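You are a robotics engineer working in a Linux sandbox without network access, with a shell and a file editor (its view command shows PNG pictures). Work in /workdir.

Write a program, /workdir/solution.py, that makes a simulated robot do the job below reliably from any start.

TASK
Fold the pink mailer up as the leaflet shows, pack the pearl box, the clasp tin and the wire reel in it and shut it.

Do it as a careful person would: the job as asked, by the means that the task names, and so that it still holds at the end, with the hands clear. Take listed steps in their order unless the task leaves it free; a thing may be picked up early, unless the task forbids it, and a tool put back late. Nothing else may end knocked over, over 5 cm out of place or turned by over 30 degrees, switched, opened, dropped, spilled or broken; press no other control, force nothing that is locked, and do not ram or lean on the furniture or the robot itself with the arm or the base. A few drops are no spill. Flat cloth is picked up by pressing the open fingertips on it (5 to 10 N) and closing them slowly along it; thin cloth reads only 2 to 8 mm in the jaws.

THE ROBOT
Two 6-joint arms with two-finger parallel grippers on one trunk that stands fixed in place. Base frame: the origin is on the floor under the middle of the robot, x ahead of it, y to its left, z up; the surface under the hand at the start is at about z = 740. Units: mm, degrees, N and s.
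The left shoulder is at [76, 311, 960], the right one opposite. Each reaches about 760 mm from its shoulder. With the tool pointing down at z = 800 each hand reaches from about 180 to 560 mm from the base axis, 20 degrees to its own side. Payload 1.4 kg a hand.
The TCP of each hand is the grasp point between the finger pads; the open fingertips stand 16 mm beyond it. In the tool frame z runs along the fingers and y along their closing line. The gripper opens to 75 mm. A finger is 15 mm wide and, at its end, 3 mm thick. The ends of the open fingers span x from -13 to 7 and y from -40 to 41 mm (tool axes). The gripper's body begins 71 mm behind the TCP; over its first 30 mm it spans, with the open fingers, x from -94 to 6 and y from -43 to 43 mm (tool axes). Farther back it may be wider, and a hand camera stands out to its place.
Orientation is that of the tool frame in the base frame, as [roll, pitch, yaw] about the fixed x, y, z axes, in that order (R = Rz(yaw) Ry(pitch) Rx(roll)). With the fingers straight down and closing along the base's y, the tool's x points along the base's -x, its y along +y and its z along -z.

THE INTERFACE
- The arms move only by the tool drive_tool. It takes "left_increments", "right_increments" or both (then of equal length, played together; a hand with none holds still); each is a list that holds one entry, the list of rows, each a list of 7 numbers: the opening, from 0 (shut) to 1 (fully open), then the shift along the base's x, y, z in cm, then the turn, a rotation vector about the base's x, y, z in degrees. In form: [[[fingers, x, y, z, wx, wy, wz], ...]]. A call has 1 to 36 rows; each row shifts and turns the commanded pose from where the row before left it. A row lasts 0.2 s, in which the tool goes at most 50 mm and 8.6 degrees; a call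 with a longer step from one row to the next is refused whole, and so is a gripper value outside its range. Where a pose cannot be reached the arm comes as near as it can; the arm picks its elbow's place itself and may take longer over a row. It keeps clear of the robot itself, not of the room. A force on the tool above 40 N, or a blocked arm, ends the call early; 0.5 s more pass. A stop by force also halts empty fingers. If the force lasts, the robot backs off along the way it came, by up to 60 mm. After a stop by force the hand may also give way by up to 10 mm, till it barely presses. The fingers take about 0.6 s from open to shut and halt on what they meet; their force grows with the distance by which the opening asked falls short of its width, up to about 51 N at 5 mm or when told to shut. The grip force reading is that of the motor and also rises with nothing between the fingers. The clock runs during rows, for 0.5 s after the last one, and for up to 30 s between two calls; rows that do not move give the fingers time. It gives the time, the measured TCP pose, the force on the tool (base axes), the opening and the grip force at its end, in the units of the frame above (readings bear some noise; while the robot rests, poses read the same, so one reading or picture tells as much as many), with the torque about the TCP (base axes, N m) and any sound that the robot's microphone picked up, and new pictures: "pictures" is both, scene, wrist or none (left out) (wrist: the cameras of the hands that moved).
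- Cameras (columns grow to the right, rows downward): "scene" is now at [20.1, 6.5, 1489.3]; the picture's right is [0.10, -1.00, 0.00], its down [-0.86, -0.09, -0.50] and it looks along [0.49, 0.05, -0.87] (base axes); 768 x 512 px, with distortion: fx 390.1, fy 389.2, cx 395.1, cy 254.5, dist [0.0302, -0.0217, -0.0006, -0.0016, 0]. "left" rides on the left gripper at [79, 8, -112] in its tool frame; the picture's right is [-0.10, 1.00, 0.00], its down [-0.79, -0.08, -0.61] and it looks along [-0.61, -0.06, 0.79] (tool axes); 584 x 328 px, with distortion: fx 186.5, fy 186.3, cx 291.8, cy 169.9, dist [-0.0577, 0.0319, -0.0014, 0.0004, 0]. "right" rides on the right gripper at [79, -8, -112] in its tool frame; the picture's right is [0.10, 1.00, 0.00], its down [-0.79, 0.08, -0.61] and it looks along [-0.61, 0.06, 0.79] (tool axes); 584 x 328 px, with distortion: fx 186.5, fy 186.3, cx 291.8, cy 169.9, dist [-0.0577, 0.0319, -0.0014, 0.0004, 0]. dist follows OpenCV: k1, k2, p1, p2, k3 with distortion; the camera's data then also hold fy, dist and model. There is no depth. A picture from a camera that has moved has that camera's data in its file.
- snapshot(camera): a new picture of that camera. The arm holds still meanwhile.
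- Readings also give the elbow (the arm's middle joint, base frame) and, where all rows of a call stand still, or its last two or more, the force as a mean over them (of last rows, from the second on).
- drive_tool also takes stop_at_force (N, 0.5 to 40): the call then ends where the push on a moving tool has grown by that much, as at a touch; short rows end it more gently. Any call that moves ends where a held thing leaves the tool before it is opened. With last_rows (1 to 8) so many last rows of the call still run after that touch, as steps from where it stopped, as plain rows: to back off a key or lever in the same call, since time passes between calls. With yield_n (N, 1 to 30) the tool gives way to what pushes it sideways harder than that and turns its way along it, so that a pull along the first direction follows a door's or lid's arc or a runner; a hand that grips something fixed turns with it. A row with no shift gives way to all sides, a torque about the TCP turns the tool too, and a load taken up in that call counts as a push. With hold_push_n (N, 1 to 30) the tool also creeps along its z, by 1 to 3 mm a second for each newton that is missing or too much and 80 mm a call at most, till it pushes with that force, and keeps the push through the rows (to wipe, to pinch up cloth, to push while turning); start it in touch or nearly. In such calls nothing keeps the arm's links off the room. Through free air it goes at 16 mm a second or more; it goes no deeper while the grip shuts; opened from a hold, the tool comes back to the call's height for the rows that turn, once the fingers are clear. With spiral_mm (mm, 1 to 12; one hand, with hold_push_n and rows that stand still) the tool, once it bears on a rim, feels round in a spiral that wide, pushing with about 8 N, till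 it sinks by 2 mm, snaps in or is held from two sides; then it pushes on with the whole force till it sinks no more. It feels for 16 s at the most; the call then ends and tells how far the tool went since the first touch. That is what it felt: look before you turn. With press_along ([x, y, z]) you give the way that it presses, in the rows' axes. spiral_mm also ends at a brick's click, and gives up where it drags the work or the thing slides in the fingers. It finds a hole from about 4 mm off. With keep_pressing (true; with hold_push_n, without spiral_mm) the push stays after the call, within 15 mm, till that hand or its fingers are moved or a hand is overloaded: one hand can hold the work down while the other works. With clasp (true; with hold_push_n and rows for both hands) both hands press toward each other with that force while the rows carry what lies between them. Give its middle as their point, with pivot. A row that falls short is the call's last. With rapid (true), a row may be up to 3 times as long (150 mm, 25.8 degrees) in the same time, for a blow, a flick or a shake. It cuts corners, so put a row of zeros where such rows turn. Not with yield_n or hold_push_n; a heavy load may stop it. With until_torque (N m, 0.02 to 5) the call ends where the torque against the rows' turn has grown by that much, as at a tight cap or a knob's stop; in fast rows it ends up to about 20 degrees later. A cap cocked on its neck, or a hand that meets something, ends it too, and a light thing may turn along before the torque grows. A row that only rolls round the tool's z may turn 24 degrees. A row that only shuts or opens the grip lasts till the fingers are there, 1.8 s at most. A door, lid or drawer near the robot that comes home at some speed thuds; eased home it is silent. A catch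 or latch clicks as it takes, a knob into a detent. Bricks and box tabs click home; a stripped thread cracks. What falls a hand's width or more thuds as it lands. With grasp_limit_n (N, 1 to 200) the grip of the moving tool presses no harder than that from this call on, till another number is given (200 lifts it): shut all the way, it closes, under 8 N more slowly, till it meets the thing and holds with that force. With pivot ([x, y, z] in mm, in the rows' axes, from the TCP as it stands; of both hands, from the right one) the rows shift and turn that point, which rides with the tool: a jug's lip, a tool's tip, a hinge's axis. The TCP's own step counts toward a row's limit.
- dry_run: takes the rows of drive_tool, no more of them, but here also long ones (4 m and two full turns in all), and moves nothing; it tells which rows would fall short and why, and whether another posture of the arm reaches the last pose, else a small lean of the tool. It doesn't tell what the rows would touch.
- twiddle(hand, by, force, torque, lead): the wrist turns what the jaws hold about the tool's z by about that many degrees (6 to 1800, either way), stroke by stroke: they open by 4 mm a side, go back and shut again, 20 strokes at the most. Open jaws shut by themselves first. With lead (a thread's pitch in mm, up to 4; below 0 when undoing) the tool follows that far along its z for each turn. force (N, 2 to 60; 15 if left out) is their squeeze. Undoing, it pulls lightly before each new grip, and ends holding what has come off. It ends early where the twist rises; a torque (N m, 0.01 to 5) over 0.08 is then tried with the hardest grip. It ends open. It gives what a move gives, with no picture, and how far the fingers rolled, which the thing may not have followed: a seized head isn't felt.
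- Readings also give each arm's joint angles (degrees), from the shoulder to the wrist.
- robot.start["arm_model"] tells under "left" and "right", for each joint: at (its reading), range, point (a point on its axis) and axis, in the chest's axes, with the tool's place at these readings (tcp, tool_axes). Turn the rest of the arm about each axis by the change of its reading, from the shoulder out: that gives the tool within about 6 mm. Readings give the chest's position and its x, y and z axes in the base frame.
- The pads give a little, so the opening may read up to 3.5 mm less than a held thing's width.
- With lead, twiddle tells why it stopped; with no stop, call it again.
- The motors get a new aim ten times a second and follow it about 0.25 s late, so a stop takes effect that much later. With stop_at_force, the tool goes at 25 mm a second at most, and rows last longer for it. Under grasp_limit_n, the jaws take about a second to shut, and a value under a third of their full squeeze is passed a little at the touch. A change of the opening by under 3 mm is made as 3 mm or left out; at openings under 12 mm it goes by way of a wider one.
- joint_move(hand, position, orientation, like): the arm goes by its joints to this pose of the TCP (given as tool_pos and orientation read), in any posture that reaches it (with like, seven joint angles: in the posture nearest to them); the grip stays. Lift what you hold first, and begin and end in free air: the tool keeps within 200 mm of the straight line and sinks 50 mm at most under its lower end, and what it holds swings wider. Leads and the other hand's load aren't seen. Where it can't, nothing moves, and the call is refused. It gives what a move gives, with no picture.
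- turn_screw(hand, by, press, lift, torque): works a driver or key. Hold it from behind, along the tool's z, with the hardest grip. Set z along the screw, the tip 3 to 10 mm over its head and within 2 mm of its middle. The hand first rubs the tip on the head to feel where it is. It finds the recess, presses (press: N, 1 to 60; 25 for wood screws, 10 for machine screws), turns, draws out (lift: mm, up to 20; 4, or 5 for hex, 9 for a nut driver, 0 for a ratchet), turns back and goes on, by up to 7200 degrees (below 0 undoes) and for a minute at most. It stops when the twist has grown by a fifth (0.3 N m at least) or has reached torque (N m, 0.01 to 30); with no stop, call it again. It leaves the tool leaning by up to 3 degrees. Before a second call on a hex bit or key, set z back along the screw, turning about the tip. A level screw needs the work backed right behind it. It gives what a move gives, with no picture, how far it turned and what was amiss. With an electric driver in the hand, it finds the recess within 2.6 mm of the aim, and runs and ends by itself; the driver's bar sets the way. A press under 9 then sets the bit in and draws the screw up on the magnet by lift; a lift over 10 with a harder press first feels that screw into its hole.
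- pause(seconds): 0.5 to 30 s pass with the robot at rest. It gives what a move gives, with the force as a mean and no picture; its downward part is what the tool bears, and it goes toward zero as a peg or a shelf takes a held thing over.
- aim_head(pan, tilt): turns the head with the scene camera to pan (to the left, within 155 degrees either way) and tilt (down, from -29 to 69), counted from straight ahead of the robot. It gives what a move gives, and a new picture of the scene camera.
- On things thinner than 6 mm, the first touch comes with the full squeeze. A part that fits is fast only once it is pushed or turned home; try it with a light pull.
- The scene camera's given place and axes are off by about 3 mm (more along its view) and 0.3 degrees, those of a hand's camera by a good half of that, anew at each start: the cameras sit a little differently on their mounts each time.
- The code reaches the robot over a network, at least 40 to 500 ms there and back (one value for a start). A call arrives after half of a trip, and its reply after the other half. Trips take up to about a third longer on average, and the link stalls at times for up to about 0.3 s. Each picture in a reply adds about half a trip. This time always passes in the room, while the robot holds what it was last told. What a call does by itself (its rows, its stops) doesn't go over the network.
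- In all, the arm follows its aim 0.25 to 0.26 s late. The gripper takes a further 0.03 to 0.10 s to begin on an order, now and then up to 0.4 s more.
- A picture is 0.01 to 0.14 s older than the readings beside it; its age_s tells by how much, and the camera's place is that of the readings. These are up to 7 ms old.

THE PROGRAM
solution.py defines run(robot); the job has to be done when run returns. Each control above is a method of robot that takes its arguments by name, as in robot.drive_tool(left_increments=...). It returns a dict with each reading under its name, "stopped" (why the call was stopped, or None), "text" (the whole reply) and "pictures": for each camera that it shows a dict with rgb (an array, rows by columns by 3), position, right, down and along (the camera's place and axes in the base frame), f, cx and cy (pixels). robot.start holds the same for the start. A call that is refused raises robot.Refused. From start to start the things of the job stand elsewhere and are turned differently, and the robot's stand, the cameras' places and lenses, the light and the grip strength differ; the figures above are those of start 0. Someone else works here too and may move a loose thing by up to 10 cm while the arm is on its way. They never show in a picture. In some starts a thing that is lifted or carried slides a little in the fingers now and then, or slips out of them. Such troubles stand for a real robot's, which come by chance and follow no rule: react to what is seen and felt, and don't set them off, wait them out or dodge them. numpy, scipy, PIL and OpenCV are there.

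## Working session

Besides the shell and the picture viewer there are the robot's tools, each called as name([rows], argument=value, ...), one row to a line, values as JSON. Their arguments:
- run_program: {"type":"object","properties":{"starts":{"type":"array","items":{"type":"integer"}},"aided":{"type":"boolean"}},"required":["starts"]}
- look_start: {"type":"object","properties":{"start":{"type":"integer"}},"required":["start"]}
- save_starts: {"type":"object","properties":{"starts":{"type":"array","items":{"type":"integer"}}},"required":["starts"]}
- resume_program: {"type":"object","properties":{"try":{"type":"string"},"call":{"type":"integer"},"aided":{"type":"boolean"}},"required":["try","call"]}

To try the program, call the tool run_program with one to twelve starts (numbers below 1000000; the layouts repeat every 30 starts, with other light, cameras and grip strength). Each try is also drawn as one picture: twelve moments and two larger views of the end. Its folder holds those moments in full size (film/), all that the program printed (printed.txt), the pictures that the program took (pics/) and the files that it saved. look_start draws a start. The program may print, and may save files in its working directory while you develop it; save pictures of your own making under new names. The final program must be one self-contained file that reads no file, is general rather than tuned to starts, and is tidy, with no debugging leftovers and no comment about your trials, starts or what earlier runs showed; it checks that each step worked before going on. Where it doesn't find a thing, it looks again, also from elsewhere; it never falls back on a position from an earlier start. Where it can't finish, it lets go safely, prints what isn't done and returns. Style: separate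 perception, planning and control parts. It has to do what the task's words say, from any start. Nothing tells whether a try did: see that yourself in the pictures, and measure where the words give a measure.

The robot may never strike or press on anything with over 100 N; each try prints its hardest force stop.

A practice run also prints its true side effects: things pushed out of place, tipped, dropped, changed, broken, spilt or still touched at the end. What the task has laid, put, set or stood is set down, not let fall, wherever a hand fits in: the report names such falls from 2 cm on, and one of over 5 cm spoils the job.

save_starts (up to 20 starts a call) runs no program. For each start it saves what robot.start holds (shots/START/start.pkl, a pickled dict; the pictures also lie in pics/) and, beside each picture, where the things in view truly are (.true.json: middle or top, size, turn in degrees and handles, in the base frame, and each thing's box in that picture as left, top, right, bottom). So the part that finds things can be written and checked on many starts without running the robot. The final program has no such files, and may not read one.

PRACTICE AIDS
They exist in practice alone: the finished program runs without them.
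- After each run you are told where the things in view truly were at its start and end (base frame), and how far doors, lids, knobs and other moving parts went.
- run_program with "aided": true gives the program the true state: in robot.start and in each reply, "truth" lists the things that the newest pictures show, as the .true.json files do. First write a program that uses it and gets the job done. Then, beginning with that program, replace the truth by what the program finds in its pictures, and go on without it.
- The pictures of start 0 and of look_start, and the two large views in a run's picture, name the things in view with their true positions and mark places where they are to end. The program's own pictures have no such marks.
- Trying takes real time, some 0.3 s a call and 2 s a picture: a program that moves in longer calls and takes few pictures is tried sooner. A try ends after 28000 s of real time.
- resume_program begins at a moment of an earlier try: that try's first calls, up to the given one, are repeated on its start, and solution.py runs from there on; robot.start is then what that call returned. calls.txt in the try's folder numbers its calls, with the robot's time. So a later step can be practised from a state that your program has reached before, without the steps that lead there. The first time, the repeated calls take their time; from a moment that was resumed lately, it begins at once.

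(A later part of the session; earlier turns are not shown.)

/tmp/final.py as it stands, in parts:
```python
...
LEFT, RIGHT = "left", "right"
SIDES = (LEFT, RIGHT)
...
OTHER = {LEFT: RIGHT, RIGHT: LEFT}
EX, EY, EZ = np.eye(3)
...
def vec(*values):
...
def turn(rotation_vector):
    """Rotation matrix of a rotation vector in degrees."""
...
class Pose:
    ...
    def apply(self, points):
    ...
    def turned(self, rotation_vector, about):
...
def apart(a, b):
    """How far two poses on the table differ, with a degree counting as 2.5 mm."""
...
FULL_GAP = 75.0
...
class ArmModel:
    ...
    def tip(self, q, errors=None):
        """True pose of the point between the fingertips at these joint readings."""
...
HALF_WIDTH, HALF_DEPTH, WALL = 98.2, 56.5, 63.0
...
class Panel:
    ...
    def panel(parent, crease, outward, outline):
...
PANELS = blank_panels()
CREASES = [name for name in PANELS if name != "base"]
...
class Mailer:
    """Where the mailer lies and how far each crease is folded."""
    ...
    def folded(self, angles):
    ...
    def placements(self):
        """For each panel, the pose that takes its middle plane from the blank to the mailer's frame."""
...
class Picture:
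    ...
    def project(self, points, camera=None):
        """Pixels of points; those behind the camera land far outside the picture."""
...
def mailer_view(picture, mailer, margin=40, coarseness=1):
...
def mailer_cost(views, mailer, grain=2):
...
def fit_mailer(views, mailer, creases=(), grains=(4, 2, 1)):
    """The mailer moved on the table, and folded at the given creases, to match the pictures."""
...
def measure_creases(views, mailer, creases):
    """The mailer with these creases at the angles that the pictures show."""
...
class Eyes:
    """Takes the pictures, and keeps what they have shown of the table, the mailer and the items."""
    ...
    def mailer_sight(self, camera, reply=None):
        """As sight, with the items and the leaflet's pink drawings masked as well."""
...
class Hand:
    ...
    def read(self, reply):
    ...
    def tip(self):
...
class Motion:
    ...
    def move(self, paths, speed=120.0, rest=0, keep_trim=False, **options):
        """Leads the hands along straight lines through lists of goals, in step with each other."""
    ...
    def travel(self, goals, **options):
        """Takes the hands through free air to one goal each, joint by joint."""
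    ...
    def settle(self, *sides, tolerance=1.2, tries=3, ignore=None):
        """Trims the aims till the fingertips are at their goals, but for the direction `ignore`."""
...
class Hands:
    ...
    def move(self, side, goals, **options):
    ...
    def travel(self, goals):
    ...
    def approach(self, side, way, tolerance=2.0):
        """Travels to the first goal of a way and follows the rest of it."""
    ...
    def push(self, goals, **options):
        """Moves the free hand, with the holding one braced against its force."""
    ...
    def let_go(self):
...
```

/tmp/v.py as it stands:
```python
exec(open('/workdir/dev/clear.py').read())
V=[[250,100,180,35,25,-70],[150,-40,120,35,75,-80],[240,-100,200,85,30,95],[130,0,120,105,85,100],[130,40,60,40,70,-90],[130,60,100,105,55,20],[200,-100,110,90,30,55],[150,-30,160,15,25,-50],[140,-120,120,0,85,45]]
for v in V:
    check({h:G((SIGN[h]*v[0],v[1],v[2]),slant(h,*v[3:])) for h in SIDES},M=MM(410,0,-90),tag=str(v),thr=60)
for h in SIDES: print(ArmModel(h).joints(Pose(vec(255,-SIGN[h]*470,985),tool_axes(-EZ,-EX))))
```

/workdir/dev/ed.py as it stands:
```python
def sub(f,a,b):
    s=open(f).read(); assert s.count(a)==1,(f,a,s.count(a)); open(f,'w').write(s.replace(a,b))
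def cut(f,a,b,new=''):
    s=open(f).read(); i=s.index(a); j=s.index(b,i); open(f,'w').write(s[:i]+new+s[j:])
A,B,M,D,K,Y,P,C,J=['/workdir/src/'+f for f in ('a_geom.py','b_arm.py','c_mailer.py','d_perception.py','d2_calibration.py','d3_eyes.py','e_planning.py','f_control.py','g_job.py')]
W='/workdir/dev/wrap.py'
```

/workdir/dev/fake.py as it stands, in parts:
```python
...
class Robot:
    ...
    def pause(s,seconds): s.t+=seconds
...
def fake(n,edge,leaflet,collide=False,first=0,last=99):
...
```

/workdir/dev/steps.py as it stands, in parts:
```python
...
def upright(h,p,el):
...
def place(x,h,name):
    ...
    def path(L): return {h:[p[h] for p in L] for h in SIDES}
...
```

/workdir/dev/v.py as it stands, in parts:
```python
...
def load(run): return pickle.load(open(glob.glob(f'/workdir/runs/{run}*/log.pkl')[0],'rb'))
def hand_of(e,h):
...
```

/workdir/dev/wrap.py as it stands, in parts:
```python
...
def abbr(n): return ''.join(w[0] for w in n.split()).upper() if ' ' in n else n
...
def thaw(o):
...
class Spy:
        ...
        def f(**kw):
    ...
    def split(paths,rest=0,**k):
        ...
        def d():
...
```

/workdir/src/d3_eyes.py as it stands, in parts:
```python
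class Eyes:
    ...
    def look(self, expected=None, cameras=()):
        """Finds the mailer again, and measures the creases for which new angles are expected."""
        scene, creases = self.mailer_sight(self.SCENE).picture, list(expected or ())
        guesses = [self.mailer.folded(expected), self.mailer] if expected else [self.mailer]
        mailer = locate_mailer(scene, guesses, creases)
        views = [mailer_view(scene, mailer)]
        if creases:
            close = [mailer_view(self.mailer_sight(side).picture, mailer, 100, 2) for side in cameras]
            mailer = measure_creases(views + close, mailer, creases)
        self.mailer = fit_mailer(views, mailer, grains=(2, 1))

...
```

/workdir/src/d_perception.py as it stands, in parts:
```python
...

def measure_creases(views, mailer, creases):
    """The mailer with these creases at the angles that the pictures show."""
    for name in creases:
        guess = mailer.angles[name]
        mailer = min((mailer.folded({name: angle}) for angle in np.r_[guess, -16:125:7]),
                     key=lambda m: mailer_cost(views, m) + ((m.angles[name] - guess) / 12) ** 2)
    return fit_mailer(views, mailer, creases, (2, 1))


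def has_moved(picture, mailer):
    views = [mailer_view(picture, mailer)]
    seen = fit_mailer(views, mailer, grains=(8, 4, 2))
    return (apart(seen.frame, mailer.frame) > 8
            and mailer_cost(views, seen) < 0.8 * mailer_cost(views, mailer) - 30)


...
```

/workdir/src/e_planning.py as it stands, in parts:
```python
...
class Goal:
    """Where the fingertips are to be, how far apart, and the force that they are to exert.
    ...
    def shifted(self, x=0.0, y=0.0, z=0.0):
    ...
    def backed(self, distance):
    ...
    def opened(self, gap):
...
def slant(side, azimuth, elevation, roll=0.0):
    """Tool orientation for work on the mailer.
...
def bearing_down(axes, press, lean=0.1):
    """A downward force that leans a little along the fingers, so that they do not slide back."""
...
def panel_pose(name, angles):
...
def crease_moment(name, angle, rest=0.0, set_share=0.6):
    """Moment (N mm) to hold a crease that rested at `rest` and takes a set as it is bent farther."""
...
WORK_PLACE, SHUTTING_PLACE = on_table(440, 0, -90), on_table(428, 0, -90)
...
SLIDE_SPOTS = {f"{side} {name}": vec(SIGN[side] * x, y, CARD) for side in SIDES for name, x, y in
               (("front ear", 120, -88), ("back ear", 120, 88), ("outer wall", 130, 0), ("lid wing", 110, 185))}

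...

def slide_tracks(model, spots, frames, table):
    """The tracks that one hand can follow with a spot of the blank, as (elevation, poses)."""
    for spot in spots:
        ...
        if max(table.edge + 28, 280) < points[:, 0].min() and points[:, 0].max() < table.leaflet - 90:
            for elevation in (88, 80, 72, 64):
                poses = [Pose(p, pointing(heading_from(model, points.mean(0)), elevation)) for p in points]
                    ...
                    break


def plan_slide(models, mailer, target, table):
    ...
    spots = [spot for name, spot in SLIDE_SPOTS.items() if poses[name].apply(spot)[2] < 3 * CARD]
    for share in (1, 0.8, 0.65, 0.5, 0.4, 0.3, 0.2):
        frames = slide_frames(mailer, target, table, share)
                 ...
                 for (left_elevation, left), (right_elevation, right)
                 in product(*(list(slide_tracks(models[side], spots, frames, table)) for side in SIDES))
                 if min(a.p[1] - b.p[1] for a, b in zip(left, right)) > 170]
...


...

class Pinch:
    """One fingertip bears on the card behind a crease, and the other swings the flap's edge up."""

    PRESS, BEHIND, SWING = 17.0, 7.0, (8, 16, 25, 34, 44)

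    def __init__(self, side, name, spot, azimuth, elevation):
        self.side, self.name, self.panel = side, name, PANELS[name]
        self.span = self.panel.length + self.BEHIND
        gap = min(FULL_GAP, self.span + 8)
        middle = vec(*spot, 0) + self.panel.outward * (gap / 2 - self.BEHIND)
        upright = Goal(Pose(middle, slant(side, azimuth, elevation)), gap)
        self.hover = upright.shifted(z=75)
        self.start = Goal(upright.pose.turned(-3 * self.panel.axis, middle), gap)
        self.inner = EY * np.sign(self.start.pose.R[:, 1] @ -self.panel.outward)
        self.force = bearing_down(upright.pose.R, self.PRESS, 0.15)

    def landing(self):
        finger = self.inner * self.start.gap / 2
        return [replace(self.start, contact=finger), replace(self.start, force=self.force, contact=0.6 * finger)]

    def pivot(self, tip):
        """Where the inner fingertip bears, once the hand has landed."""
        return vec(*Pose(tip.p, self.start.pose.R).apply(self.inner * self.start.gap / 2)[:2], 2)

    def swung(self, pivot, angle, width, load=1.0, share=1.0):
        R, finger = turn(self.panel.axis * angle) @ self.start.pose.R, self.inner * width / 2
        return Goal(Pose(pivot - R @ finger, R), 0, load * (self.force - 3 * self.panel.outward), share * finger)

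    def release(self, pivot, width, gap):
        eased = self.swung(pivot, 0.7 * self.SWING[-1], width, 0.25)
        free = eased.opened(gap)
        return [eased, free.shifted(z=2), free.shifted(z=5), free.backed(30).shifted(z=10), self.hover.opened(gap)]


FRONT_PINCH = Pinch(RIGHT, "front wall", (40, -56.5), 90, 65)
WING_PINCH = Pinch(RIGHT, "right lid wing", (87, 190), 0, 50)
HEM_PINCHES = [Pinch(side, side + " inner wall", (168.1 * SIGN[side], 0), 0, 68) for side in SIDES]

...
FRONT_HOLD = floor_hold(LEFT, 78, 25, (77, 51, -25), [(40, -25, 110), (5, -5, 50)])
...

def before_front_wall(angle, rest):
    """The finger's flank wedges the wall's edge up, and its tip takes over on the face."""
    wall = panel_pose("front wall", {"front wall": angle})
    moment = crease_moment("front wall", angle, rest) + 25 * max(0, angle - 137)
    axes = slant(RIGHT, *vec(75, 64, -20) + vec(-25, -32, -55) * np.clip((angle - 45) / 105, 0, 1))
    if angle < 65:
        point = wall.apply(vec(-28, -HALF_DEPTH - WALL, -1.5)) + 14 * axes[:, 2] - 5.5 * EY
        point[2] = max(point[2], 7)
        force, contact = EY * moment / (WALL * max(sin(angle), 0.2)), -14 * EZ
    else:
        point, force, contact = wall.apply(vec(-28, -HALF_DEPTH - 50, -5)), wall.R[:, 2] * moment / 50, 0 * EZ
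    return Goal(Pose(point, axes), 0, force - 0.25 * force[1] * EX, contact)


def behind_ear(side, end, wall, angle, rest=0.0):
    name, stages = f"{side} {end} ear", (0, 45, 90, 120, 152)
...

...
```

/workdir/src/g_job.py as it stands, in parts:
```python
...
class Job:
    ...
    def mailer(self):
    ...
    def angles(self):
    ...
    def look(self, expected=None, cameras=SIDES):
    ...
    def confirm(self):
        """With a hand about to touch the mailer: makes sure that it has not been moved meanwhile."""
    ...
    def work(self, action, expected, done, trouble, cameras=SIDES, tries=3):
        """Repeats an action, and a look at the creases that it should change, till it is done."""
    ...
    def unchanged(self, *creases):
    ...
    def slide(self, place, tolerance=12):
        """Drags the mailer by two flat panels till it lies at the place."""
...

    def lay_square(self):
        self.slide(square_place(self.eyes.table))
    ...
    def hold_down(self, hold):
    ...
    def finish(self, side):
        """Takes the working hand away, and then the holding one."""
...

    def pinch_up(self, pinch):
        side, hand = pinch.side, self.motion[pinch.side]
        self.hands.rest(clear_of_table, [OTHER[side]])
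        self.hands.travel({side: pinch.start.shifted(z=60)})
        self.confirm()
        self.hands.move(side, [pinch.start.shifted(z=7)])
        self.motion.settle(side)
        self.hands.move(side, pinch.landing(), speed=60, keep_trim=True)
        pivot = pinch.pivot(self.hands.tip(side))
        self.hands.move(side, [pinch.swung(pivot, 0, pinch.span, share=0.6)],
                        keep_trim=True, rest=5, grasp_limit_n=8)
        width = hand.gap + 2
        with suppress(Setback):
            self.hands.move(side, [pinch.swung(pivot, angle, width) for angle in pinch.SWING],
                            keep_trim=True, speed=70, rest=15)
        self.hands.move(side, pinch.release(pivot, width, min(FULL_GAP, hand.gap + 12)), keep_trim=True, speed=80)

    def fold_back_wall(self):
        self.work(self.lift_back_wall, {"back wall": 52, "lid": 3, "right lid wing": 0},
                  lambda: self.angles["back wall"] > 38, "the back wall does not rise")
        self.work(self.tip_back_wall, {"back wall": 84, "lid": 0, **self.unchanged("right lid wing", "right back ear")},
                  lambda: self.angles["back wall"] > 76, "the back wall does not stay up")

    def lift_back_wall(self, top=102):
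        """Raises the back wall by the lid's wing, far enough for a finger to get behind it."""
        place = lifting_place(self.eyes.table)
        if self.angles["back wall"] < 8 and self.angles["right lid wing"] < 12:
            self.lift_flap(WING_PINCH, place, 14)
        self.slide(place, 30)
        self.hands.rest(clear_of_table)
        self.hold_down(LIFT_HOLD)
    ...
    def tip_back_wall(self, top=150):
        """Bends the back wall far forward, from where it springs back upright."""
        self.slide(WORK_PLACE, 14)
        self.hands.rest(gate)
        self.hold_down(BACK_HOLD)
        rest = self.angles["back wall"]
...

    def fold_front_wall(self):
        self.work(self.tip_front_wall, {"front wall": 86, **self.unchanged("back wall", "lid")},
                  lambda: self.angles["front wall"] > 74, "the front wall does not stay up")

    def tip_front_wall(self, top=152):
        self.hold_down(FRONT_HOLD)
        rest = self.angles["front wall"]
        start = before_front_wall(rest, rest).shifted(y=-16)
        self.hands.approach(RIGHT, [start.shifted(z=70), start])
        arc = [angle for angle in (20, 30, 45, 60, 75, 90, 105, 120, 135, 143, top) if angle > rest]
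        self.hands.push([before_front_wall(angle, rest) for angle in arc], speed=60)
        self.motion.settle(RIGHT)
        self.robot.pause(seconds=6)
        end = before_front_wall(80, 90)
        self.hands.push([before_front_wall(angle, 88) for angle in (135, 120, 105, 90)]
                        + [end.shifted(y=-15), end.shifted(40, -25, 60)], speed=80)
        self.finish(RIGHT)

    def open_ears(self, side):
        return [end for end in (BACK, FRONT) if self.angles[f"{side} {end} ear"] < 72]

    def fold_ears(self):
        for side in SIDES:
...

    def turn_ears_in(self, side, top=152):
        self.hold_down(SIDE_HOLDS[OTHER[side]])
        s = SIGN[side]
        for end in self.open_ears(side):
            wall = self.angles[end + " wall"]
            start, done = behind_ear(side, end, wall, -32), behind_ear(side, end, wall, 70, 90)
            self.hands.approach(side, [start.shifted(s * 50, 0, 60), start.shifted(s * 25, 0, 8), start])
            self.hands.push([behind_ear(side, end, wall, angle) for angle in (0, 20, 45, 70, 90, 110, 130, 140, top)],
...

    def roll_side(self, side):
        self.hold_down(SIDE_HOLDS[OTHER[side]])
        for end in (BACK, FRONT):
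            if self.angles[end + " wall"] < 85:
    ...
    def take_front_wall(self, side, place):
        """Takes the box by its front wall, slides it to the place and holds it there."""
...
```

```bash
cd /workdir && cat > dev/replay.py <<'E'
import sys; sys.path.insert(0,'/workdir/dev')
from v import *
import os,time
class Run:
    def __init__(s,d):
        s.d=d; s.L=pickle.load(open(d+'/log.pkl','rb')); s.E={e['n']:e for e in s.L['log']}
        nums=sorted({int(f.split('_')[0]) for f in os.listdir(d+'/pics')}); ns=[e['n'] for e in s.L['log'] if e['r']['pictures']]
        s.pic=dict(zip(ns[::-1],nums[::-1]))
    def shot(s,n,cam):
        p=dict(s.E[n]['r']['pictures'][cam]); p['rgb']=cv2.imread(f'{s.d}/pics/{s.pic[n]:03d}_{cam}.png')[...,::-1]; return {'pictures':{cam:p}}
    def eyes(s,n0):
        "state just before call n0+1"
        e=s.E[n0+1]; k=max(n for n in s.E if n<=n0 and 'left_tool_pos' in s.E[n]['r']) if n0 in s.E else None
        if k is None: return None
        hands={h:hand_of(s.E[k],h) for h in SIDES}; s.at=n0; y=Eyes(s,hands); y.calibration.scene_errors=e['scene']; y.table=thaw(s.L['table']); y.backdrop=s.L['backdrop']; y.items=thaw(e['items']); y.mailer=thaw(e['mailer'])
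        for h in SIDES: hands[h].model.errors=e['errors'][h]
        return y
    def snapshot(s,camera):
        n=min(n for n in s.E if n>s.at and camera in s.E[n]['r']['pictures']); return s.shot(n,camera)
def runs(*pats): return [Run(d) for p in pats for d in sorted(glob.glob(f'/workdir/runs/{p}*')) if os.path.exists(d+'/log.pkl')]
def overlay(pic,mailer):
    im=np.dstack([np.exp(pic.light)*(1-0.3*pic.pink),np.exp(pic.light)*(1-0.3*pic.pink),np.exp(pic.light)*(1+0.2*pic.pink)])*(0.5+0.5*pic.clear[...,None]); im=np.clip(im*1.2,0,255).astype(np.uint8).copy()
    for n,p in mailer.placements().items(): cv2.polylines(im,[np.clip(pic.project((mailer.frame@p).apply(PANELS[n].outline)),-3000,3000).astype(np.int32)],True,(0,255,0),1)
    return im
if __name__=='__main__':
    tot=0
    for R in runs(*sys.argv[2:]):
        for lk in R.L['looks']:
            if not lk['expected'] or (sys.argv[1]!='all' and lk['where'] not in sys.argv[1].split(',')): continue
            y=R.eyes(lk['n0'])
            if y is None: continue
            y.mailer=thaw(lk['before']); t=time.time(); y.look(lk['expected'],lk['cameras']); e=R.E[lk['n']]; tot+=1
            bad=[f"{abbr(k)} {y.mailer.angles[k]:.0f}/{e['ang'].get(k,0):.0f}"+'?'*(k not in e['fresh']) for k in lk['expected'] if abs(y.mailer.angles[k]-e['ang'].get(k,0))>6]
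            if bad: print(R.d[-11:],lk['n0'],lk['where'],*bad,f'{time.time()-t:.1f}s')
    print(tot,'looks')
E
cat > /tmp/r1.py <<'E'
import sys; sys.path.insert(0,'/workdir/dev')
from replay import *
ims=[]
for run,n0 in (('086_start0',302),('086_start15',288)):
    R=runs(run)[0]; y=R.eyes(n0); e=R.E[n0+3]; true=Mailer(y.mailer.frame).folded({k:v for k,v in e['ang'].items() if k in CREASES})
    y.mailer=true; y.look(); row=[]
    for c in ('scene','left','right'):
        im=R.snapshot(c)['pictures'][c]['rgb'][...,::-1]
        if c=='scene': im=cv2.resize(im[130:335,210:575],(584,328),interpolation=cv2.INTER_CUBIC)
        row.append(im)
    ims.append(np.hstack(row))
    views=[mailer_view(y.mailer_sight('scene').picture,y.mailer)]+[mailer_view(y.mailer_sight(s).picture,y.mailer,100,2) for s in SIDES]
    for k in ('left front ear','left back ear','right front ear','right back ear','front wall'):
        c=np.array([[mailer_cost([v],y.mailer.folded({k:a})) for a in range(-40,121,10)] for v in views]); print(k,round(true.angles[k]),c.sum(0)-c.sum(0).min())
cv2.imwrite('/workdir/pics/t.png',(255*(np.vstack(ims)/255.)**0.75).astype(np.uint8))
E
python3 /tmp/r1.py
```

```text
left front ear 101 [171. 124.  79.  31.  19.  27.  24.  20.  18.  18.  10.  13.   8.   4.   1.   0.   2.]
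left back ear -9 [104.  64.  20.   0.  35.  85. 132. 186. 249. 313. 344. 370. 402. 433. 461. 452. 446.]
right front ear -11 [179. 131.  59.   0.  59. 102.  87.  83.  89.  81.  81.  79.  79.  74.  74.  72.  71.]
right back ear -9 [145.  95.  36.   0.  27.  76. 139. 202. 273. 309. 339. 369. 403. 434. 441. 428. 425.]
front wall 72 [2352. 2447. 2468. 2427. 2293. 2081. 1803. 1443. 1036.  581.  155.    0.   95.  212.  207.  152.  177.]
left front ear -37 [  0.   8.  91. 153. 193. 187. 181. 178. 175. 175. 171. 169. 169. 168. 166. 169. 168.]
left back ear -12 [136.  70.   1.   0.  73. 144. 195. 237. 248. 265. 279. 303. 317. 326. 331. 332. 328.]
right front ear -37 [ 26.   0.  68. 118. 151. 153. 148. 144. 140. 138. 139. 137. 137. 138. 136. 136. 136.]
right back ear -9 [162. 117.  46.   0.  39. 113. 168. 218. 254. 270. 287. 310. 324. 338. 345. 355. 343.]
front wall 94 [2519. 2737. 2858. 2924. 2889. 2760. 2451. 2086. 1657. 1107.  614.  449.  263.   44.    0.   95.  228.]
```

View /workdir/pics/t.png

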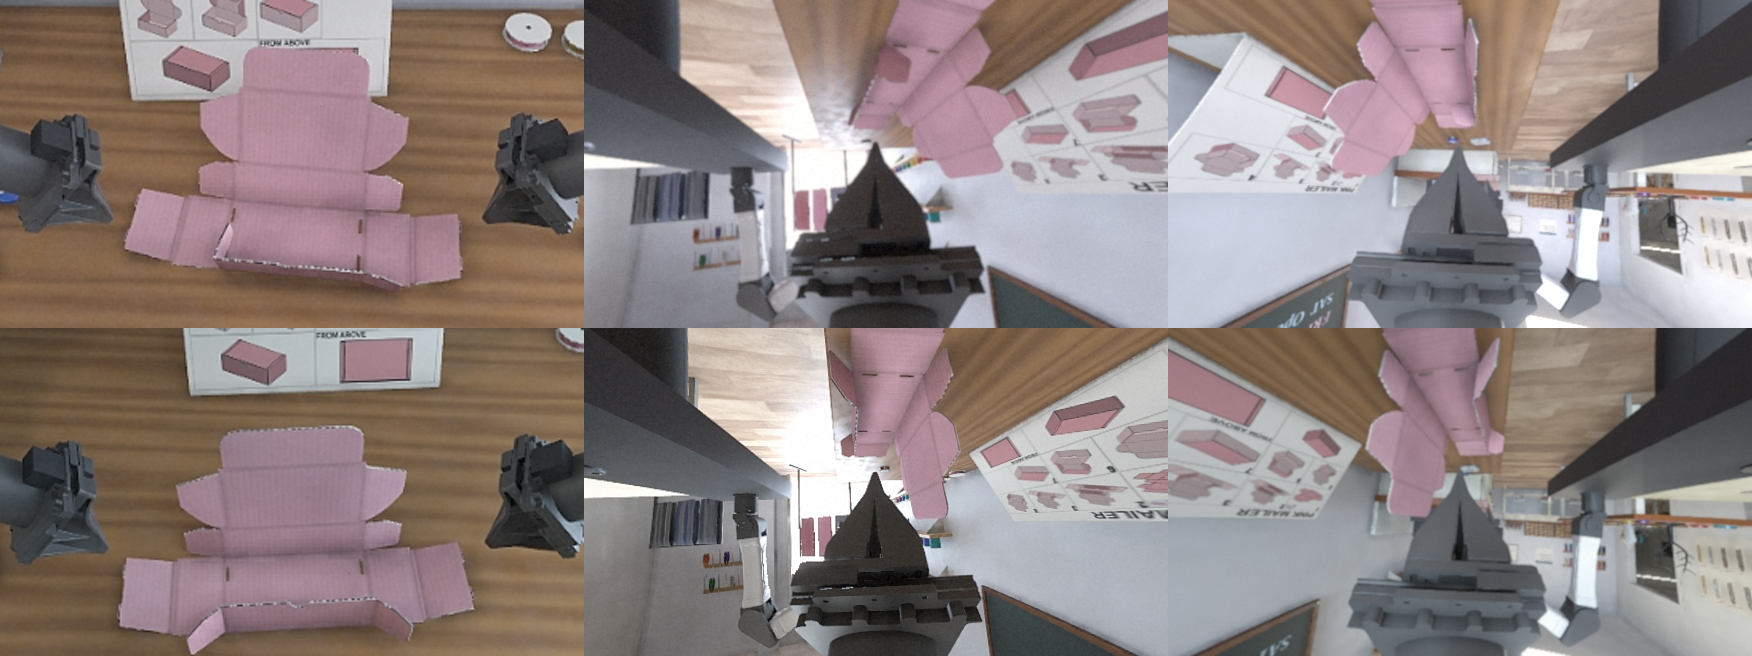

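```bash
cd /workdir && cat > /tmp/e.py <<'E'
exec(open('/workdir/dev/ed.py').read())
cut(P,'class Pinch:','FRONT_PINCH =','''class Pinch:
    """One fingertip bears on the card behind a crease, and the other swings the flap's edge up."""

    PRESS, BEHIND, SWING = 18.0, 7.0, (8, 16, 25, 34, 44)

    def __init__(self, side, name, spot, azimuth, elevation):
        self.side, self.name, self.panel = side, name, PANELS[name]
        self.span = self.panel.length + self.BEHIND
        self.gap = min(FULL_GAP, self.span + 8)
        middle = vec(*spot, 0) + self.panel.outward * (self.gap / 2 - self.BEHIND)
        self.upright = Goal(Pose(middle, slant(side, azimuth, elevation)), self.gap)
        self.inner = EY * np.sign(self.upright.pose.R[:, 1] @ -self.panel.outward)
        self.force = bearing_down(self.upright.pose.R, self.PRESS, 0.15)

    def start(self, inward=0.0):
        """The open jaws on the table, tilted so that the outer fingertip is sure to touch it."""
        pose = self.upright.pose.shifted(-inward * self.panel.outward)
        return Goal(pose.turned(-4 * self.panel.axis, pose.p), self.gap)

    def landing(self, start):
        finger = self.inner * self.gap / 2
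        return [replace(start, contact=finger), replace(start, force=self.force, contact=0.6 * finger)]

    def swung(self, landed, angle, width, load=1.0, share=1.0):
        """The jaws turned about the inner fingertip, from the pose in which they have landed."""
        R, finger = turn(self.panel.axis * angle) @ landed.R, self.inner * width / 2
        pose = Pose(landed.apply(self.inner * self.gap / 2) - R @ finger, R)
        return Goal(pose, 0, load * (self.force - 3 * self.panel.outward), share * finger)

    def release(self, landed, width, gap):
        eased = self.swung(landed, 0.7 * self.SWING[-1], width, 0.25)
        free = eased.opened(gap)
        return [eased, free, free.shifted(z=3), free.backed(30).shifted(z=8),
                self.upright.opened(gap).shifted(z=75)]


''')
cut(J,'    def pinch_up(self, pinch):','    def fold_back_wall','''    def pinch_up(self, pinch):
        side, hand = pinch.side, self.motion[pinch.side]
        self.hands.rest(clear_of_table, [OTHER[side]])
        self.hands.travel({side: pinch.start().shifted(z=60)})
        self.confirm()
        landed = self.seat_pinch(pinch)
        width = hand.gap + 2
        with suppress(Setback):
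            self.hands.move(side, [pinch.swung(landed, angle, width) for angle in pinch.SWING],
                            keep_trim=True, speed=70, rest=15)
        self.hands.move(side, pinch.release(landed, width, min(FULL_GAP, hand.gap + 12)), keep_trim=True, speed=80)

    def seat_pinch(self, pinch):
        """Shuts the jaws on the flap's edge; their gap shows if the inner one is behind the crease."""
        side, hand, inward = pinch.side, self.motion[pinch.side], 0.0
        for tries_left in (2, 1, 0):
            start = pinch.start(inward)
            self.hands.move(side, [start.shifted(z=10)])
            self.motion.settle(side)
            self.hands.move(side, pinch.landing(start), speed=60, keep_trim=True)
            landed = self.hands.tip(side)
            shut = pinch.swung(landed, 0, pinch.span, share=0.8)
            self.hands.move(side, [replace(shut, gap=pinch.gap), shut], keep_trim=True, rest=5, grasp_limit_n=8)
            behind = hand.gap + 1.5 - pinch.panel.length
            if not (-4 < behind < 3.5 and tries_left):
                return landed
            self.hands.move(side, [Goal(landed, pinch.gap)], keep_trim=True, rest=3)
            inward += min(4, pinch.BEHIND - behind)

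''')
cut(P,'def before_front_wall','def behind_ear','''def before_front_wall(angle, rest):
    """The finger's flank wedges the wall's edge up, and its tip takes over on the face."""
    wall, stages = panel_pose("front wall", {"front wall": angle}), (20, 30, 45, 60, 75, 90)
    radius = np.interp(angle, stages, (57, 46, 28, 35, 45, 50))
    point = wall.apply(vec(-28, -HALF_DEPTH - radius, -np.interp(angle, stages, (14, 19, 19, 9, 6, 5))))
    point[2] = max(point[2], 8)
    axes = slant(RIGHT, 50, np.interp(angle, (45, 150), (47, 32)), np.interp(angle, (45, 150), (-68, -75)))
    force = wall.R[:, 2] * (crease_moment("front wall", angle, rest) + 25 * max(0, angle - 137)) / 50
    return Goal(Pose(point, axes), 0, force - 0.25 * force[1] * EX)


''')
cut(J,'    def fold_front_wall','    def open_ears','''    def fold_front_wall(self):
        expected = {"front wall": 86, "left front ear": -14, "right front ear": -14}
        self.work(self.tip_front_wall, {**expected, **self.unchanged("back wall", "lid")},
                  lambda: self.angles["front wall"] > 72, "the front wall does not stay up")

    def tip_front_wall(self, top=150):
        self.bring_to(WORK_PLACE)
        self.hold_down(FRONT_HOLD)
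        rest = self.angles["front wall"]
        first = 20 if rest < 50 else rest
        start = before_front_wall(first, rest).shifted(y=-20)
        self.hands.approach(RIGHT, [start.shifted(30, 10, 75), start.shifted(z=25), start])
        arc = [angle for angle in (20, 30, 45, 60, 75, 90, 105, 120, 135, 143, top) if angle >= first]
        self.hands.push([before_front_wall(angle, rest) for angle in arc], speed=60)
        self.motion.settle(RIGHT)
        self.robot.pause(seconds=6)
        end = before_front_wall(80, 90)
        self.hands.push([before_front_wall(angle, 88) for angle in (135, 120, 105, 90)]
                        + [end.shifted(y=-15), end.shifted(40, -15, 60)], speed=80)
        self.finish(RIGHT)

''')
sub(J,'''    def lay_square(self):''','''    def bring_to(self, place, tolerance=16):
        """Brings the mailer back to a place, by its front wall if that stands."""
        if self.angles["front wall"] < 70:
            self.slide(place, tolerance)
        elif apart(self.mailer.frame, place) > tolerance:
            self.take_front_wall(LEFT if self.mailer.frame.p[1] > place.p[1] else RIGHT, place)
            self.hands.let_go()
            self.hands.rest(gate)
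            self.look()

    def lay_square(self):''')
sub(J,'''        self.slide(WORK_PLACE, 14)
        self.hands.rest(gate)
''','''        self.bring_to(WORK_PLACE, 12)
        self.hands.rest(gate)
''')
sub(J,'''    def turn_ears_in(self, side, top=152):
''','''    def turn_ears_in(self, side, top=152):
        self.bring_to(WORK_PLACE)
''')
sub(J,'''    def roll_side(self, side):
''','''    def roll_side(self, side):
        self.bring_to(WORK_PLACE)
''')
sub(J,'''            start, done = behind_ear(side, end, wall, -32), behind_ear(side, end, wall, 70, 90)
''','''            start = behind_ear(side, end, wall, min(self.angles[f"{side} {end} ear"] - 20, -30))
            done = behind_ear(side, end, wall, 70, 90)
''')
sub(J,'''        self.work(self.tip_back_wall, {"back wall": 84, "lid": 0, **self.unchanged("right lid wing", "right back ear")},
''','''        expected = {"back wall": 84, "lid": 0, "left back ear": -9, "right back ear": -9}
        self.work(self.tip_back_wall, {**expected, **self.unchanged("right lid wing")},
''')
cut(D,'def measure_creases','def has_moved','''def measure_creases(views, mailer, likely):
    """The mailer with creases at the angles that the pictures show, given likely angles for each."""
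    def cost(name, angle):
        doubt = min(30, ((abs(angle - vec(*likely[name])).min()) / 12) ** 2)
        return mailer_cost(views, mailer.folded({name: angle})) + doubt

    for name in list(likely) * (2 if len(likely) > 1 else 1):
        angles = np.r_[mailer.angles[name], (-44 if "ear" in name else -16):125:7]
        mailer = mailer.folded({name: min(angles, key=lambda angle: cost(name, angle))})
    return fit_mailer(views, mailer, list(likely), (2, 1))


''')
sub(Y,'''            mailer = measure_creases(views + close, mailer, creases)
''','''            likely = {name: [guess.angles[name] for guess in guesses] for name in creases}
            mailer = measure_creases(views + close, mailer, likely)
''')
sub(P,'''def slide_tracks(model, spots, frames, table):''','''def slide_tracks(model, spots, frames, table, elevations):''')
sub(P,'''for elevation in (88, 80, 72, 64):''','''for elevation in elevations:''')
sub(P,'''    for share in (1, 0.8, 0.65,''','''    elevations = (88, 80, 72, 64) if mailer.angles["back wall"] < 65 else (56, 62, 50)
    for share in (1, 0.8, 0.65,''')
sub(P,'''in product(*(list(slide_tracks(models[side], spots, frames, table)) for side in SIDES))''','''in product(*(list(slide_tracks(models[side], spots, frames, table, elevations))
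                              for side in SIDES))''')
sub(P,'("outer wall", 130, 0)','("outer wall", 130, -15)')
E
python3 /tmp/e.py; sh dev/build.sh dev; time python3 dev/replay.py all 086; cat > /tmp/f2.py <<'E'
import sys; sys.path.insert(0,'/workdir/dev')
from fake import *
r=fake(8,190,674,True); print(r['err'],r['counts'],r['t'],r['parks'])
print(' joints',[(k,v) for k,v in r['worst'].items() if v[0]<8])
print(' hits',[(k,v) for k,v in r['hits'].items() if v[0]<12 and 'camx' not in k[1]])
E
python3 /tmp/f2.py
```

```text
2107 /tmp/final.py
/086_start0 119 lift_flap RIW 11/5 0.6s
/086_start0 302 fold_ears LFE 107/101 2.8s
/086_start0 340 fold_ears lid 6/-1 2.6s
086_start15 196 fold_back_wall RLW 9/2 1.5s
086_start15 288 fold_front_wall FW 109/94 1.6s
086_start15 309 fold_front_wall FW 62/91 1.2s
/086_start8 230 fold_back_wall lid 7/0 2.1s
38 looks
 Counter({'calls': 260, 'drags': 3}) 791.4000000000009 [('pearl', 600, 400), ('clasp', 420, 440), ('wire ', 500, -440)]
 joints [(('tip_back_wall', 'r'), (1, (-4, 80, 35, 77, 22, -15)))]
 hits [(('finish', 'r.body-tuck'), (6, 0, 14)), (('tuck_in', 'r.finger-lid'), (9, 2, 12)), (('tuck_in', 'r.finger-tuck'), (1, 0, 12))]
real	0m51.263s
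user	1m0.773s
sys	0m0.492s
```

run_program(starts=[0,15,3], aided=true)

```text
start 0: the program ran to its end; ended at 418 s after 176 calls; force stops 0; side effects: none; picture: runs/087_start0/film.png
truly, at the start (base frame, mm): pink mailer middle [439.0, -56.0, 741.0], turned -143.0 degrees; pearl box middle [451.0, 373.0, 748.0], turned -125.0 degrees; pink mailer inside top [441.0, -59.0, 743.0], turned -143.0 degrees; clasp tin middle [552.0, 259.0, 748.0], turned -92.0 degrees; wire reel middle [483.0, -372.0, 748.0], turned -82.0 degrees; pink mailer right outer wall middle [335.0, -135.0, 741.0], turned to -0.0 degrees (shut 90.0, open 0.0); pink mailer right front ear middle [291.0, -60.0, 741.0], turned to -0.0 degrees (shut 90.0, open 0.0); pink mailer right wall top middle [308.0, -156.0, 741.0], turned to -0.0 degrees (shut 90.0, open 0.0); pink mailer right inner wall middle [281.0, -177.0, 741.0], turned to -0.0 degrees (shut 90.0, open 0.0); pink mailer right back ear middle [396.0, -198.0, 741.0], turned to 0.0 degrees (shut 90.0, open 0.0); pink mailer front wall middle [385.0, 13.0, 741.0], turned to 0.0 degrees (shut 90.0, open 0.0); pink mailer back wall middle [492.0, -126.0, 741.0], turned to -0.0 degrees (shut 90.0, open 0.0); pink mailer right lid wing middle [457.0, -262.0, 741.0], turned to 0.0 degrees (shut 90.0, open 0.0); pink mailer lid middle [545.0, -195.0, 741.0], turned to -0.0 degrees (shut 90.0, open 0.0); pink mailer left front ear middle [481.0, 86.0, 741.0], turned to -0.0 degrees (shut 90.0, open 0.0); pink mailer left outer wall middle [542.0, 23.0, 741.0], turned to -0.0 degrees (shut 90.0, open 0.0)
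truly, at the end (base frame, mm): pink mailer middle [407.0, -89.0, 741.0], turned -130.0 degrees; pearl box middle [443.0, 435.0, 748.0], turned -160.0 degrees; pink mailer inside top [410.0, -92.0, 743.0], turned -130.0 degrees; clasp tin middle [560.0, 415.0, 748.0], turned -73.0 degrees; wire reel middle [486.0, -425.0, 748.0], turned -92.0 degrees; pink mailer right lid wing middle [433.0, -254.0, 838.0], turned to 2.4 degrees (shut 90.0, open 0.0); pink mailer tuck flap middle [542.0, -201.0, 904.0], turned to 0.3 degrees (shut 90.0, open 0.0); pink mailer lid middle [504.0, -170.0, 837.0], turned to -0.9 degrees (shut 90.0, open 0.0); pink mailer right back ear middle [388.0, -229.0, 766.0], turned to 0.2 degrees (shut 90.0, open 0.0); pink mailer back wall middle [465.0, -137.0, 767.0], turned to 54.5 degrees (shut 90.0, open 0.0); pink mailer right outer wall middle [324.0, -190.0, 742.0], turned to 0.1 degrees (shut 90.0, open 0.0); pink mailer right wall top middle [302.0, -216.0, 742.0], turned to -0.3 degrees (shut 90.0, open 0.0); pink mailer right inner wall middle [281.0, -242.0, 752.0], turned to 19.6 degrees (shut 90.0, open 0.0); pink mailer right front ear middle [266.0, -128.0, 752.0], turned to 0.1 degrees (shut 90.0, open 0.0); pink mailer left front ear middle [419.0, 57.0, 752.0], turned to 0.1 degrees (shut 90.0, open 0.0); pink mailer left lid wing middle [574.0, -85.0, 837.0], turned to 0.1 degrees (shut 90.0, open 0.0)
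truly, parts that move: pink mailer right outer wall turns from 90 (shut) to 0 (open) degrees: -0 at the start, -0.1 to 0.1 on the way, 0.1 at the end; pink mailer right front ear turns from 90 (shut) to 0 (open) degrees: -0 at the start, -0 to 0.1 on the way, 0.1 at the end; pink mailer right wall top turns from 90 (shut) to 0 (open) degrees: -0 at the start, -0.3 to 2.9 on the way, -0.3 at the end; pink mailer right inner wall turns from 90 (shut) to 0 (open) degrees: -0 at the start, -0.2 to 42.4 on the way, 19.6 at the end; pink mailer right back ear turns from 90 (shut) to 0 (open) degrees: 0 at the start, -0.3 to 0.2 on the way, 0.2 at the end; pink mailer front wall turns from 90 (shut) to 0 (open) degrees: 0 at the start, 0 to 44.9 on the way, 20.9 at the end; pink mailer back wall turns from 90 (shut) to 0 (open) degrees: -0 at the start, -0.1 to 104.4 on the way, 54.5 at the end; pink mailer right lid wing turns from 90 (shut) to 0 (open) degrees: 0 at the start, -15.8 to 42.8 on the way, 2.4 at the end
FAILED step 4 176 Failure('the mailer cannot be slid into place')
calls 176 t 417 cpu 22

start 15: the program ran to its end; ended at 497 s after 179 calls; force stops 0; side effects: none; picture: runs/087_start15/film.png
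truly, at the start (base frame, mm): pink mailer middle [456.0, -76.0, 741.0], turned -89.0 degrees; pearl box middle [487.0, 252.0, 748.0], turned -167.0 degrees; pink mailer inside top [460.0, -76.0, 743.0], turned -89.0 degrees; clasp tin middle [580.0, 187.0, 748.0], turned 98.0 degrees; wire reel middle [545.0, -350.0, 748.0], turned 32.0 degrees; pink mailer front wall middle [368.0, -77.0, 741.0], turned to 0.0 degrees (shut 90.0, open 0.0); pink mailer right front ear middle [371.0, -197.0, 741.0], turned to -0.0 degrees (shut 90.0, open 0.0); pink mailer right outer wall middle [458.0, -206.0, 741.0], turned to -0.0 degrees (shut 90.0, open 0.0); pink mailer left front ear middle [368.0, 43.0, 741.0], turned to -0.0 degrees (shut 90.0, open 0.0); pink mailer right wall top middle [458.0, -241.0, 741.0], turned to 0.0 degrees (shut 90.0, open 0.0); pink mailer right inner wall middle [459.0, -275.0, 741.0], turned to 0.0 degrees (shut 90.0, open 0.0); pink mailer left outer wall middle [454.0, 54.0, 741.0], turned to -0.0 degrees (shut 90.0, open 0.0); pink mailer back wall middle [544.0, -75.0, 741.0], turned to -0.0 degrees (shut 90.0, open 0.0); pink mailer right back ear middle [544.0, -195.0, 741.0], turned to 0.0 degrees (shut 90.0, open 0.0); pink mailer left wall top middle [454.0, 89.0, 741.0], turned to 0.0 degrees (shut 90.0, open 0.0); pink mailer left inner wall middle [453.0, 123.0, 741.0], turned to 0.0 degrees (shut 90.0, open 0.0)
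truly, at the end (base frame, mm): pink mailer middle [459.0, -91.0, 741.0], turned -129.0 degrees; pearl box middle [479.0, 435.0, 748.0], turned -162.0 degrees; pink mailer inside top [462.0, -93.0, 743.0], turned -129.0 degrees; clasp tin middle [496.0, 535.0, 748.0], turned 139.0 degrees; wire reel middle [555.0, -411.0, 748.0], turned 21.0 degrees; pink mailer right lid wing middle [485.0, -255.0, 838.0], turned to 2.7 degrees (shut 90.0, open 0.0); pink mailer right back ear middle [439.0, -230.0, 766.0], turned to 0.2 degrees (shut 90.0, open 0.0); pink mailer right inner wall middle [333.0, -243.0, 752.0], turned to 18.5 degrees (shut 90.0, open 0.0); pink mailer right outer wall middle [376.0, -191.0, 742.0], turned to 0.2 degrees (shut 90.0, open 0.0); pink mailer right wall top middle [354.0, -218.0, 742.0], turned to -0.2 degrees (shut 90.0, open 0.0); pink mailer lid middle [555.0, -170.0, 838.0], turned to -1.4 degrees (shut 90.0, open 0.0); pink mailer tuck flap middle [593.0, -201.0, 904.0], turned to 0.2 degrees (shut 90.0, open 0.0); pink mailer right front ear middle [317.0, -130.0, 753.0], turned to 0.0 degrees (shut 90.0, open 0.0); pink mailer back wall middle [516.0, -138.0, 767.0], turned to 55.1 degrees (shut 90.0, open 0.0); pink mailer left front ear middle [469.0, 56.0, 753.0], turned to 0.0 degrees (shut 90.0, open 0.0); pink mailer front wall middle [393.0, -36.0, 753.0], turned to 22.0 degrees (shut 90.0, open 0.0)
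truly, parts that move: pink mailer front wall turns from 90 (shut) to 0 (open) degrees: 0 at the start, 0 to 46.6 on the way, 22 at the end; pink mailer right front ear turns from 90 (shut) to 0 (open) degrees: -0 at the start, -0 to -0 on the way, 0 at the end; pink mailer right outer wall turns from 90 (shut) to 0 (open) degrees: -0 at the start, -0.1 to 0.2 on the way, 0.2 at the end; pink mailer left front ear turns from 90 (shut) to 0 (open) degrees: -0 at the start, -0 to 0.1 on the way, 0 at the end; pink mailer right wall top turns from 90 (shut) to 0 (open) degrees: 0 at the start, -0.2 to 2.3 on the way, -0.2 at the end; pink mailer right inner wall turns from 90 (shut) to 0 (open) degrees: 0 at the start, -0.1 to 40.4 on the way, 18.5 at the end; pink mailer left outer wall turns from 90 (shut) to 0 (open) degrees: -0 at the start, -0.1 to 0.2 on the way, 0.2 at the end; pink mailer back wall turns from 90 (shut) to 0 (open) degrees: -0 at the start, -0.1 to 105.3 on the way, 55.1 at the end
FAILED step 4 179 Failure('the mailer cannot be slid into place')
calls 179 t 494 cpu 22

start 3: the program ran to its end; ended at 631 s after 286 calls; force stops 3, the hardest at 43 N; side effects: none; picture: runs/087_start3/film.png
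truly, at the start (base frame, mm): pink mailer middle [360.0, 81.0, 741.0], turned -101.0 degrees; pearl box middle [483.0, 364.0, 748.0], turned 34.0 degrees; pink mailer inside top [364.0, 81.0, 743.0], turned -101.0 degrees; clasp tin middle [375.0, 389.0, 748.0], turned -152.0 degrees; wire reel middle [511.0, -336.0, 748.0], turned -61.0 degrees; pink mailer right front ear middle [253.0, -21.0, 741.0], turned to -0.0 degrees (shut 90.0, open 0.0); pink mailer right outer wall middle [336.0, -46.0, 741.0], turned to -0.0 degrees (shut 90.0, open 0.0); pink mailer right wall top middle [330.0, -81.0, 741.0], turned to 0.0 degrees (shut 90.0, open 0.0); pink mailer right inner wall middle [323.0, -114.0, 741.0], turned to 0.0 degrees (shut 90.0, open 0.0); pink mailer front wall middle [274.0, 97.0, 741.0], turned to 0.0 degrees (shut 90.0, open 0.0); pink mailer left front ear middle [297.0, 215.0, 741.0], turned to -0.0 degrees (shut 90.0, open 0.0); pink mailer right back ear middle [423.0, -52.0, 741.0], turned to 0.0 degrees (shut 90.0, open 0.0); pink mailer left wall top middle [390.0, 243.0, 741.0], turned to 0.0 degrees (shut 90.0, open 0.0); pink mailer left outer wall middle [384.0, 209.0, 741.0], turned to -0.0 degrees (shut 90.0, open 0.0); pink mailer left inner wall middle [396.0, 277.0, 741.0], turned to 0.0 degrees (shut 90.0, open 0.0); pink mailer back wall middle [446.0, 65.0, 741.0], turned to -0.0 degrees (shut 90.0, open 0.0)
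truly, at the end (base frame, mm): pink mailer middle [493.0, 0.0, 741.0], turned -71.0 degrees; pearl box middle [479.0, 442.0, 748.0], turned 19.0 degrees; pink mailer inside top [497.0, 1.0, 743.0], turned -71.0 degrees; clasp tin middle [357.0, 440.0, 748.0], turned -143.0 degrees; wire reel middle [521.0, -426.0, 748.0], turned -70.0 degrees; pink mailer left lid wing middle [534.0, 131.0, 857.0], turned to 0.0 degrees (shut 90.0, open 0.0); pink mailer left inner wall middle [427.0, 186.0, 752.0], turned to 18.6 degrees (shut 90.0, open 0.0); pink mailer right front ear middle [455.0, -141.0, 757.0], turned to 0.0 degrees (shut 90.0, open 0.0); pink mailer left wall top middle [438.0, 155.0, 742.0], turned to 0.2 degrees (shut 90.0, open 0.0); pink mailer left front ear middle [375.0, 86.0, 757.0], turned to -0.0 degrees (shut 90.0, open 0.0); pink mailer left outer wall middle [450.0, 123.0, 742.0], turned to 0.2 degrees (shut 90.0, open 0.0); pink mailer left back ear middle [517.0, 135.0, 770.0], turned to -11.0 degrees (shut 90.0, open 0.0); pink mailer right inner wall middle [559.0, -186.0, 752.0], turned to 19.3 degrees (shut 90.0, open 0.0); pink mailer front wall middle [415.0, -28.0, 757.0], turned to 30.7 degrees (shut 90.0, open 0.0); pink mailer right wall top middle [548.0, -155.0, 742.0], turned to 0.2 degrees (shut 90.0, open 0.0); pink mailer right outer wall middle [537.0, -123.0, 742.0], turned to 0.0 degrees (shut 90.0, open 0.0)
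truly, parts that move: pink mailer right front ear turns from 90 (shut) to 0 (open) degrees: -0 at the start, -0 to -0 on the way, 0 at the end; pink mailer right outer wall turns from 90 (shut) to 0 (open) degrees: -0 at the start, -0.1 to 0.4 on the way, 0 at the end; pink mailer right wall top turns from 90 (shut) to 0 (open) degrees: 0 at the start, -0.2 to 2 on the way, 0.2 at the end; pink mailer right inner wall turns from 90 (shut) to 0 (open) degrees: 0 at the start, -0.2 to 43.2 on the way, 19.3 at the end; pink mailer front wall turns from 90 (shut) to 0 (open) degrees: 0 at the start, 0 to 55 on the way, 30.7 at the end; pink mailer left front ear turns from 90 (shut) to 0 (open) degrees: -0 at the start, -0 to -0 on the way, -0 at the end; pink mailer right back ear turns from 90 (shut) to 0 (open) degrees: 0 at the start, -24.9 to 5.6 on the way, -8.2 at the end; pink mailer left wall top turns from 90 (shut) to 0 (open) degrees: 0 at the start, -0.5 to 4.3 on the way, 0.2 at the end
 ! 198 tip_back_wall the left forearm leant on something, up to 5 N
 ! 200 tip_back_wall the left forearm leant on something, up to 5 N
 ! 216 tip_front_wall stopped in row 7 (right hand): the force on the tool passed its limit at 40 N (the readings are from after the
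 setback 216 tip_front_wall stopped in row 7 (right hand): the force on the tool passed 
 redo 227 front wall does not stay up FW 18/19 LFE 1/0 RFE 2/0 BW 82/81 lid -0/0
 ! 237 tip_front_wall stopped in row 2 (right hand): the force on the tool passed its limit at 43 N (the readings are from after the
 setback 237 tip_front_wall stopped in row 2 (right hand): the force on the tool passed 
 redo 248 front wall does not stay up FW 27/27 LFE 1/0 RFE 2/0 BW 79/77 lid -3/0
 ! 276 tip_front_wall stopped in row 2 (right hand): the force on the tool passed its limit at 43 N (the readings are from after the
 setback 276 tip_front_wall stopped in row 2 (right hand): the force on the tool passed 
 redo 286 front wall does not stay up FW 32/31 LFE -1/-0 RFE 1/0 BW 79/78 lid -2/0
FAILED step 5 286 Failure('the front wall does not stay up')
calls 286 t 630 cpu 32
```

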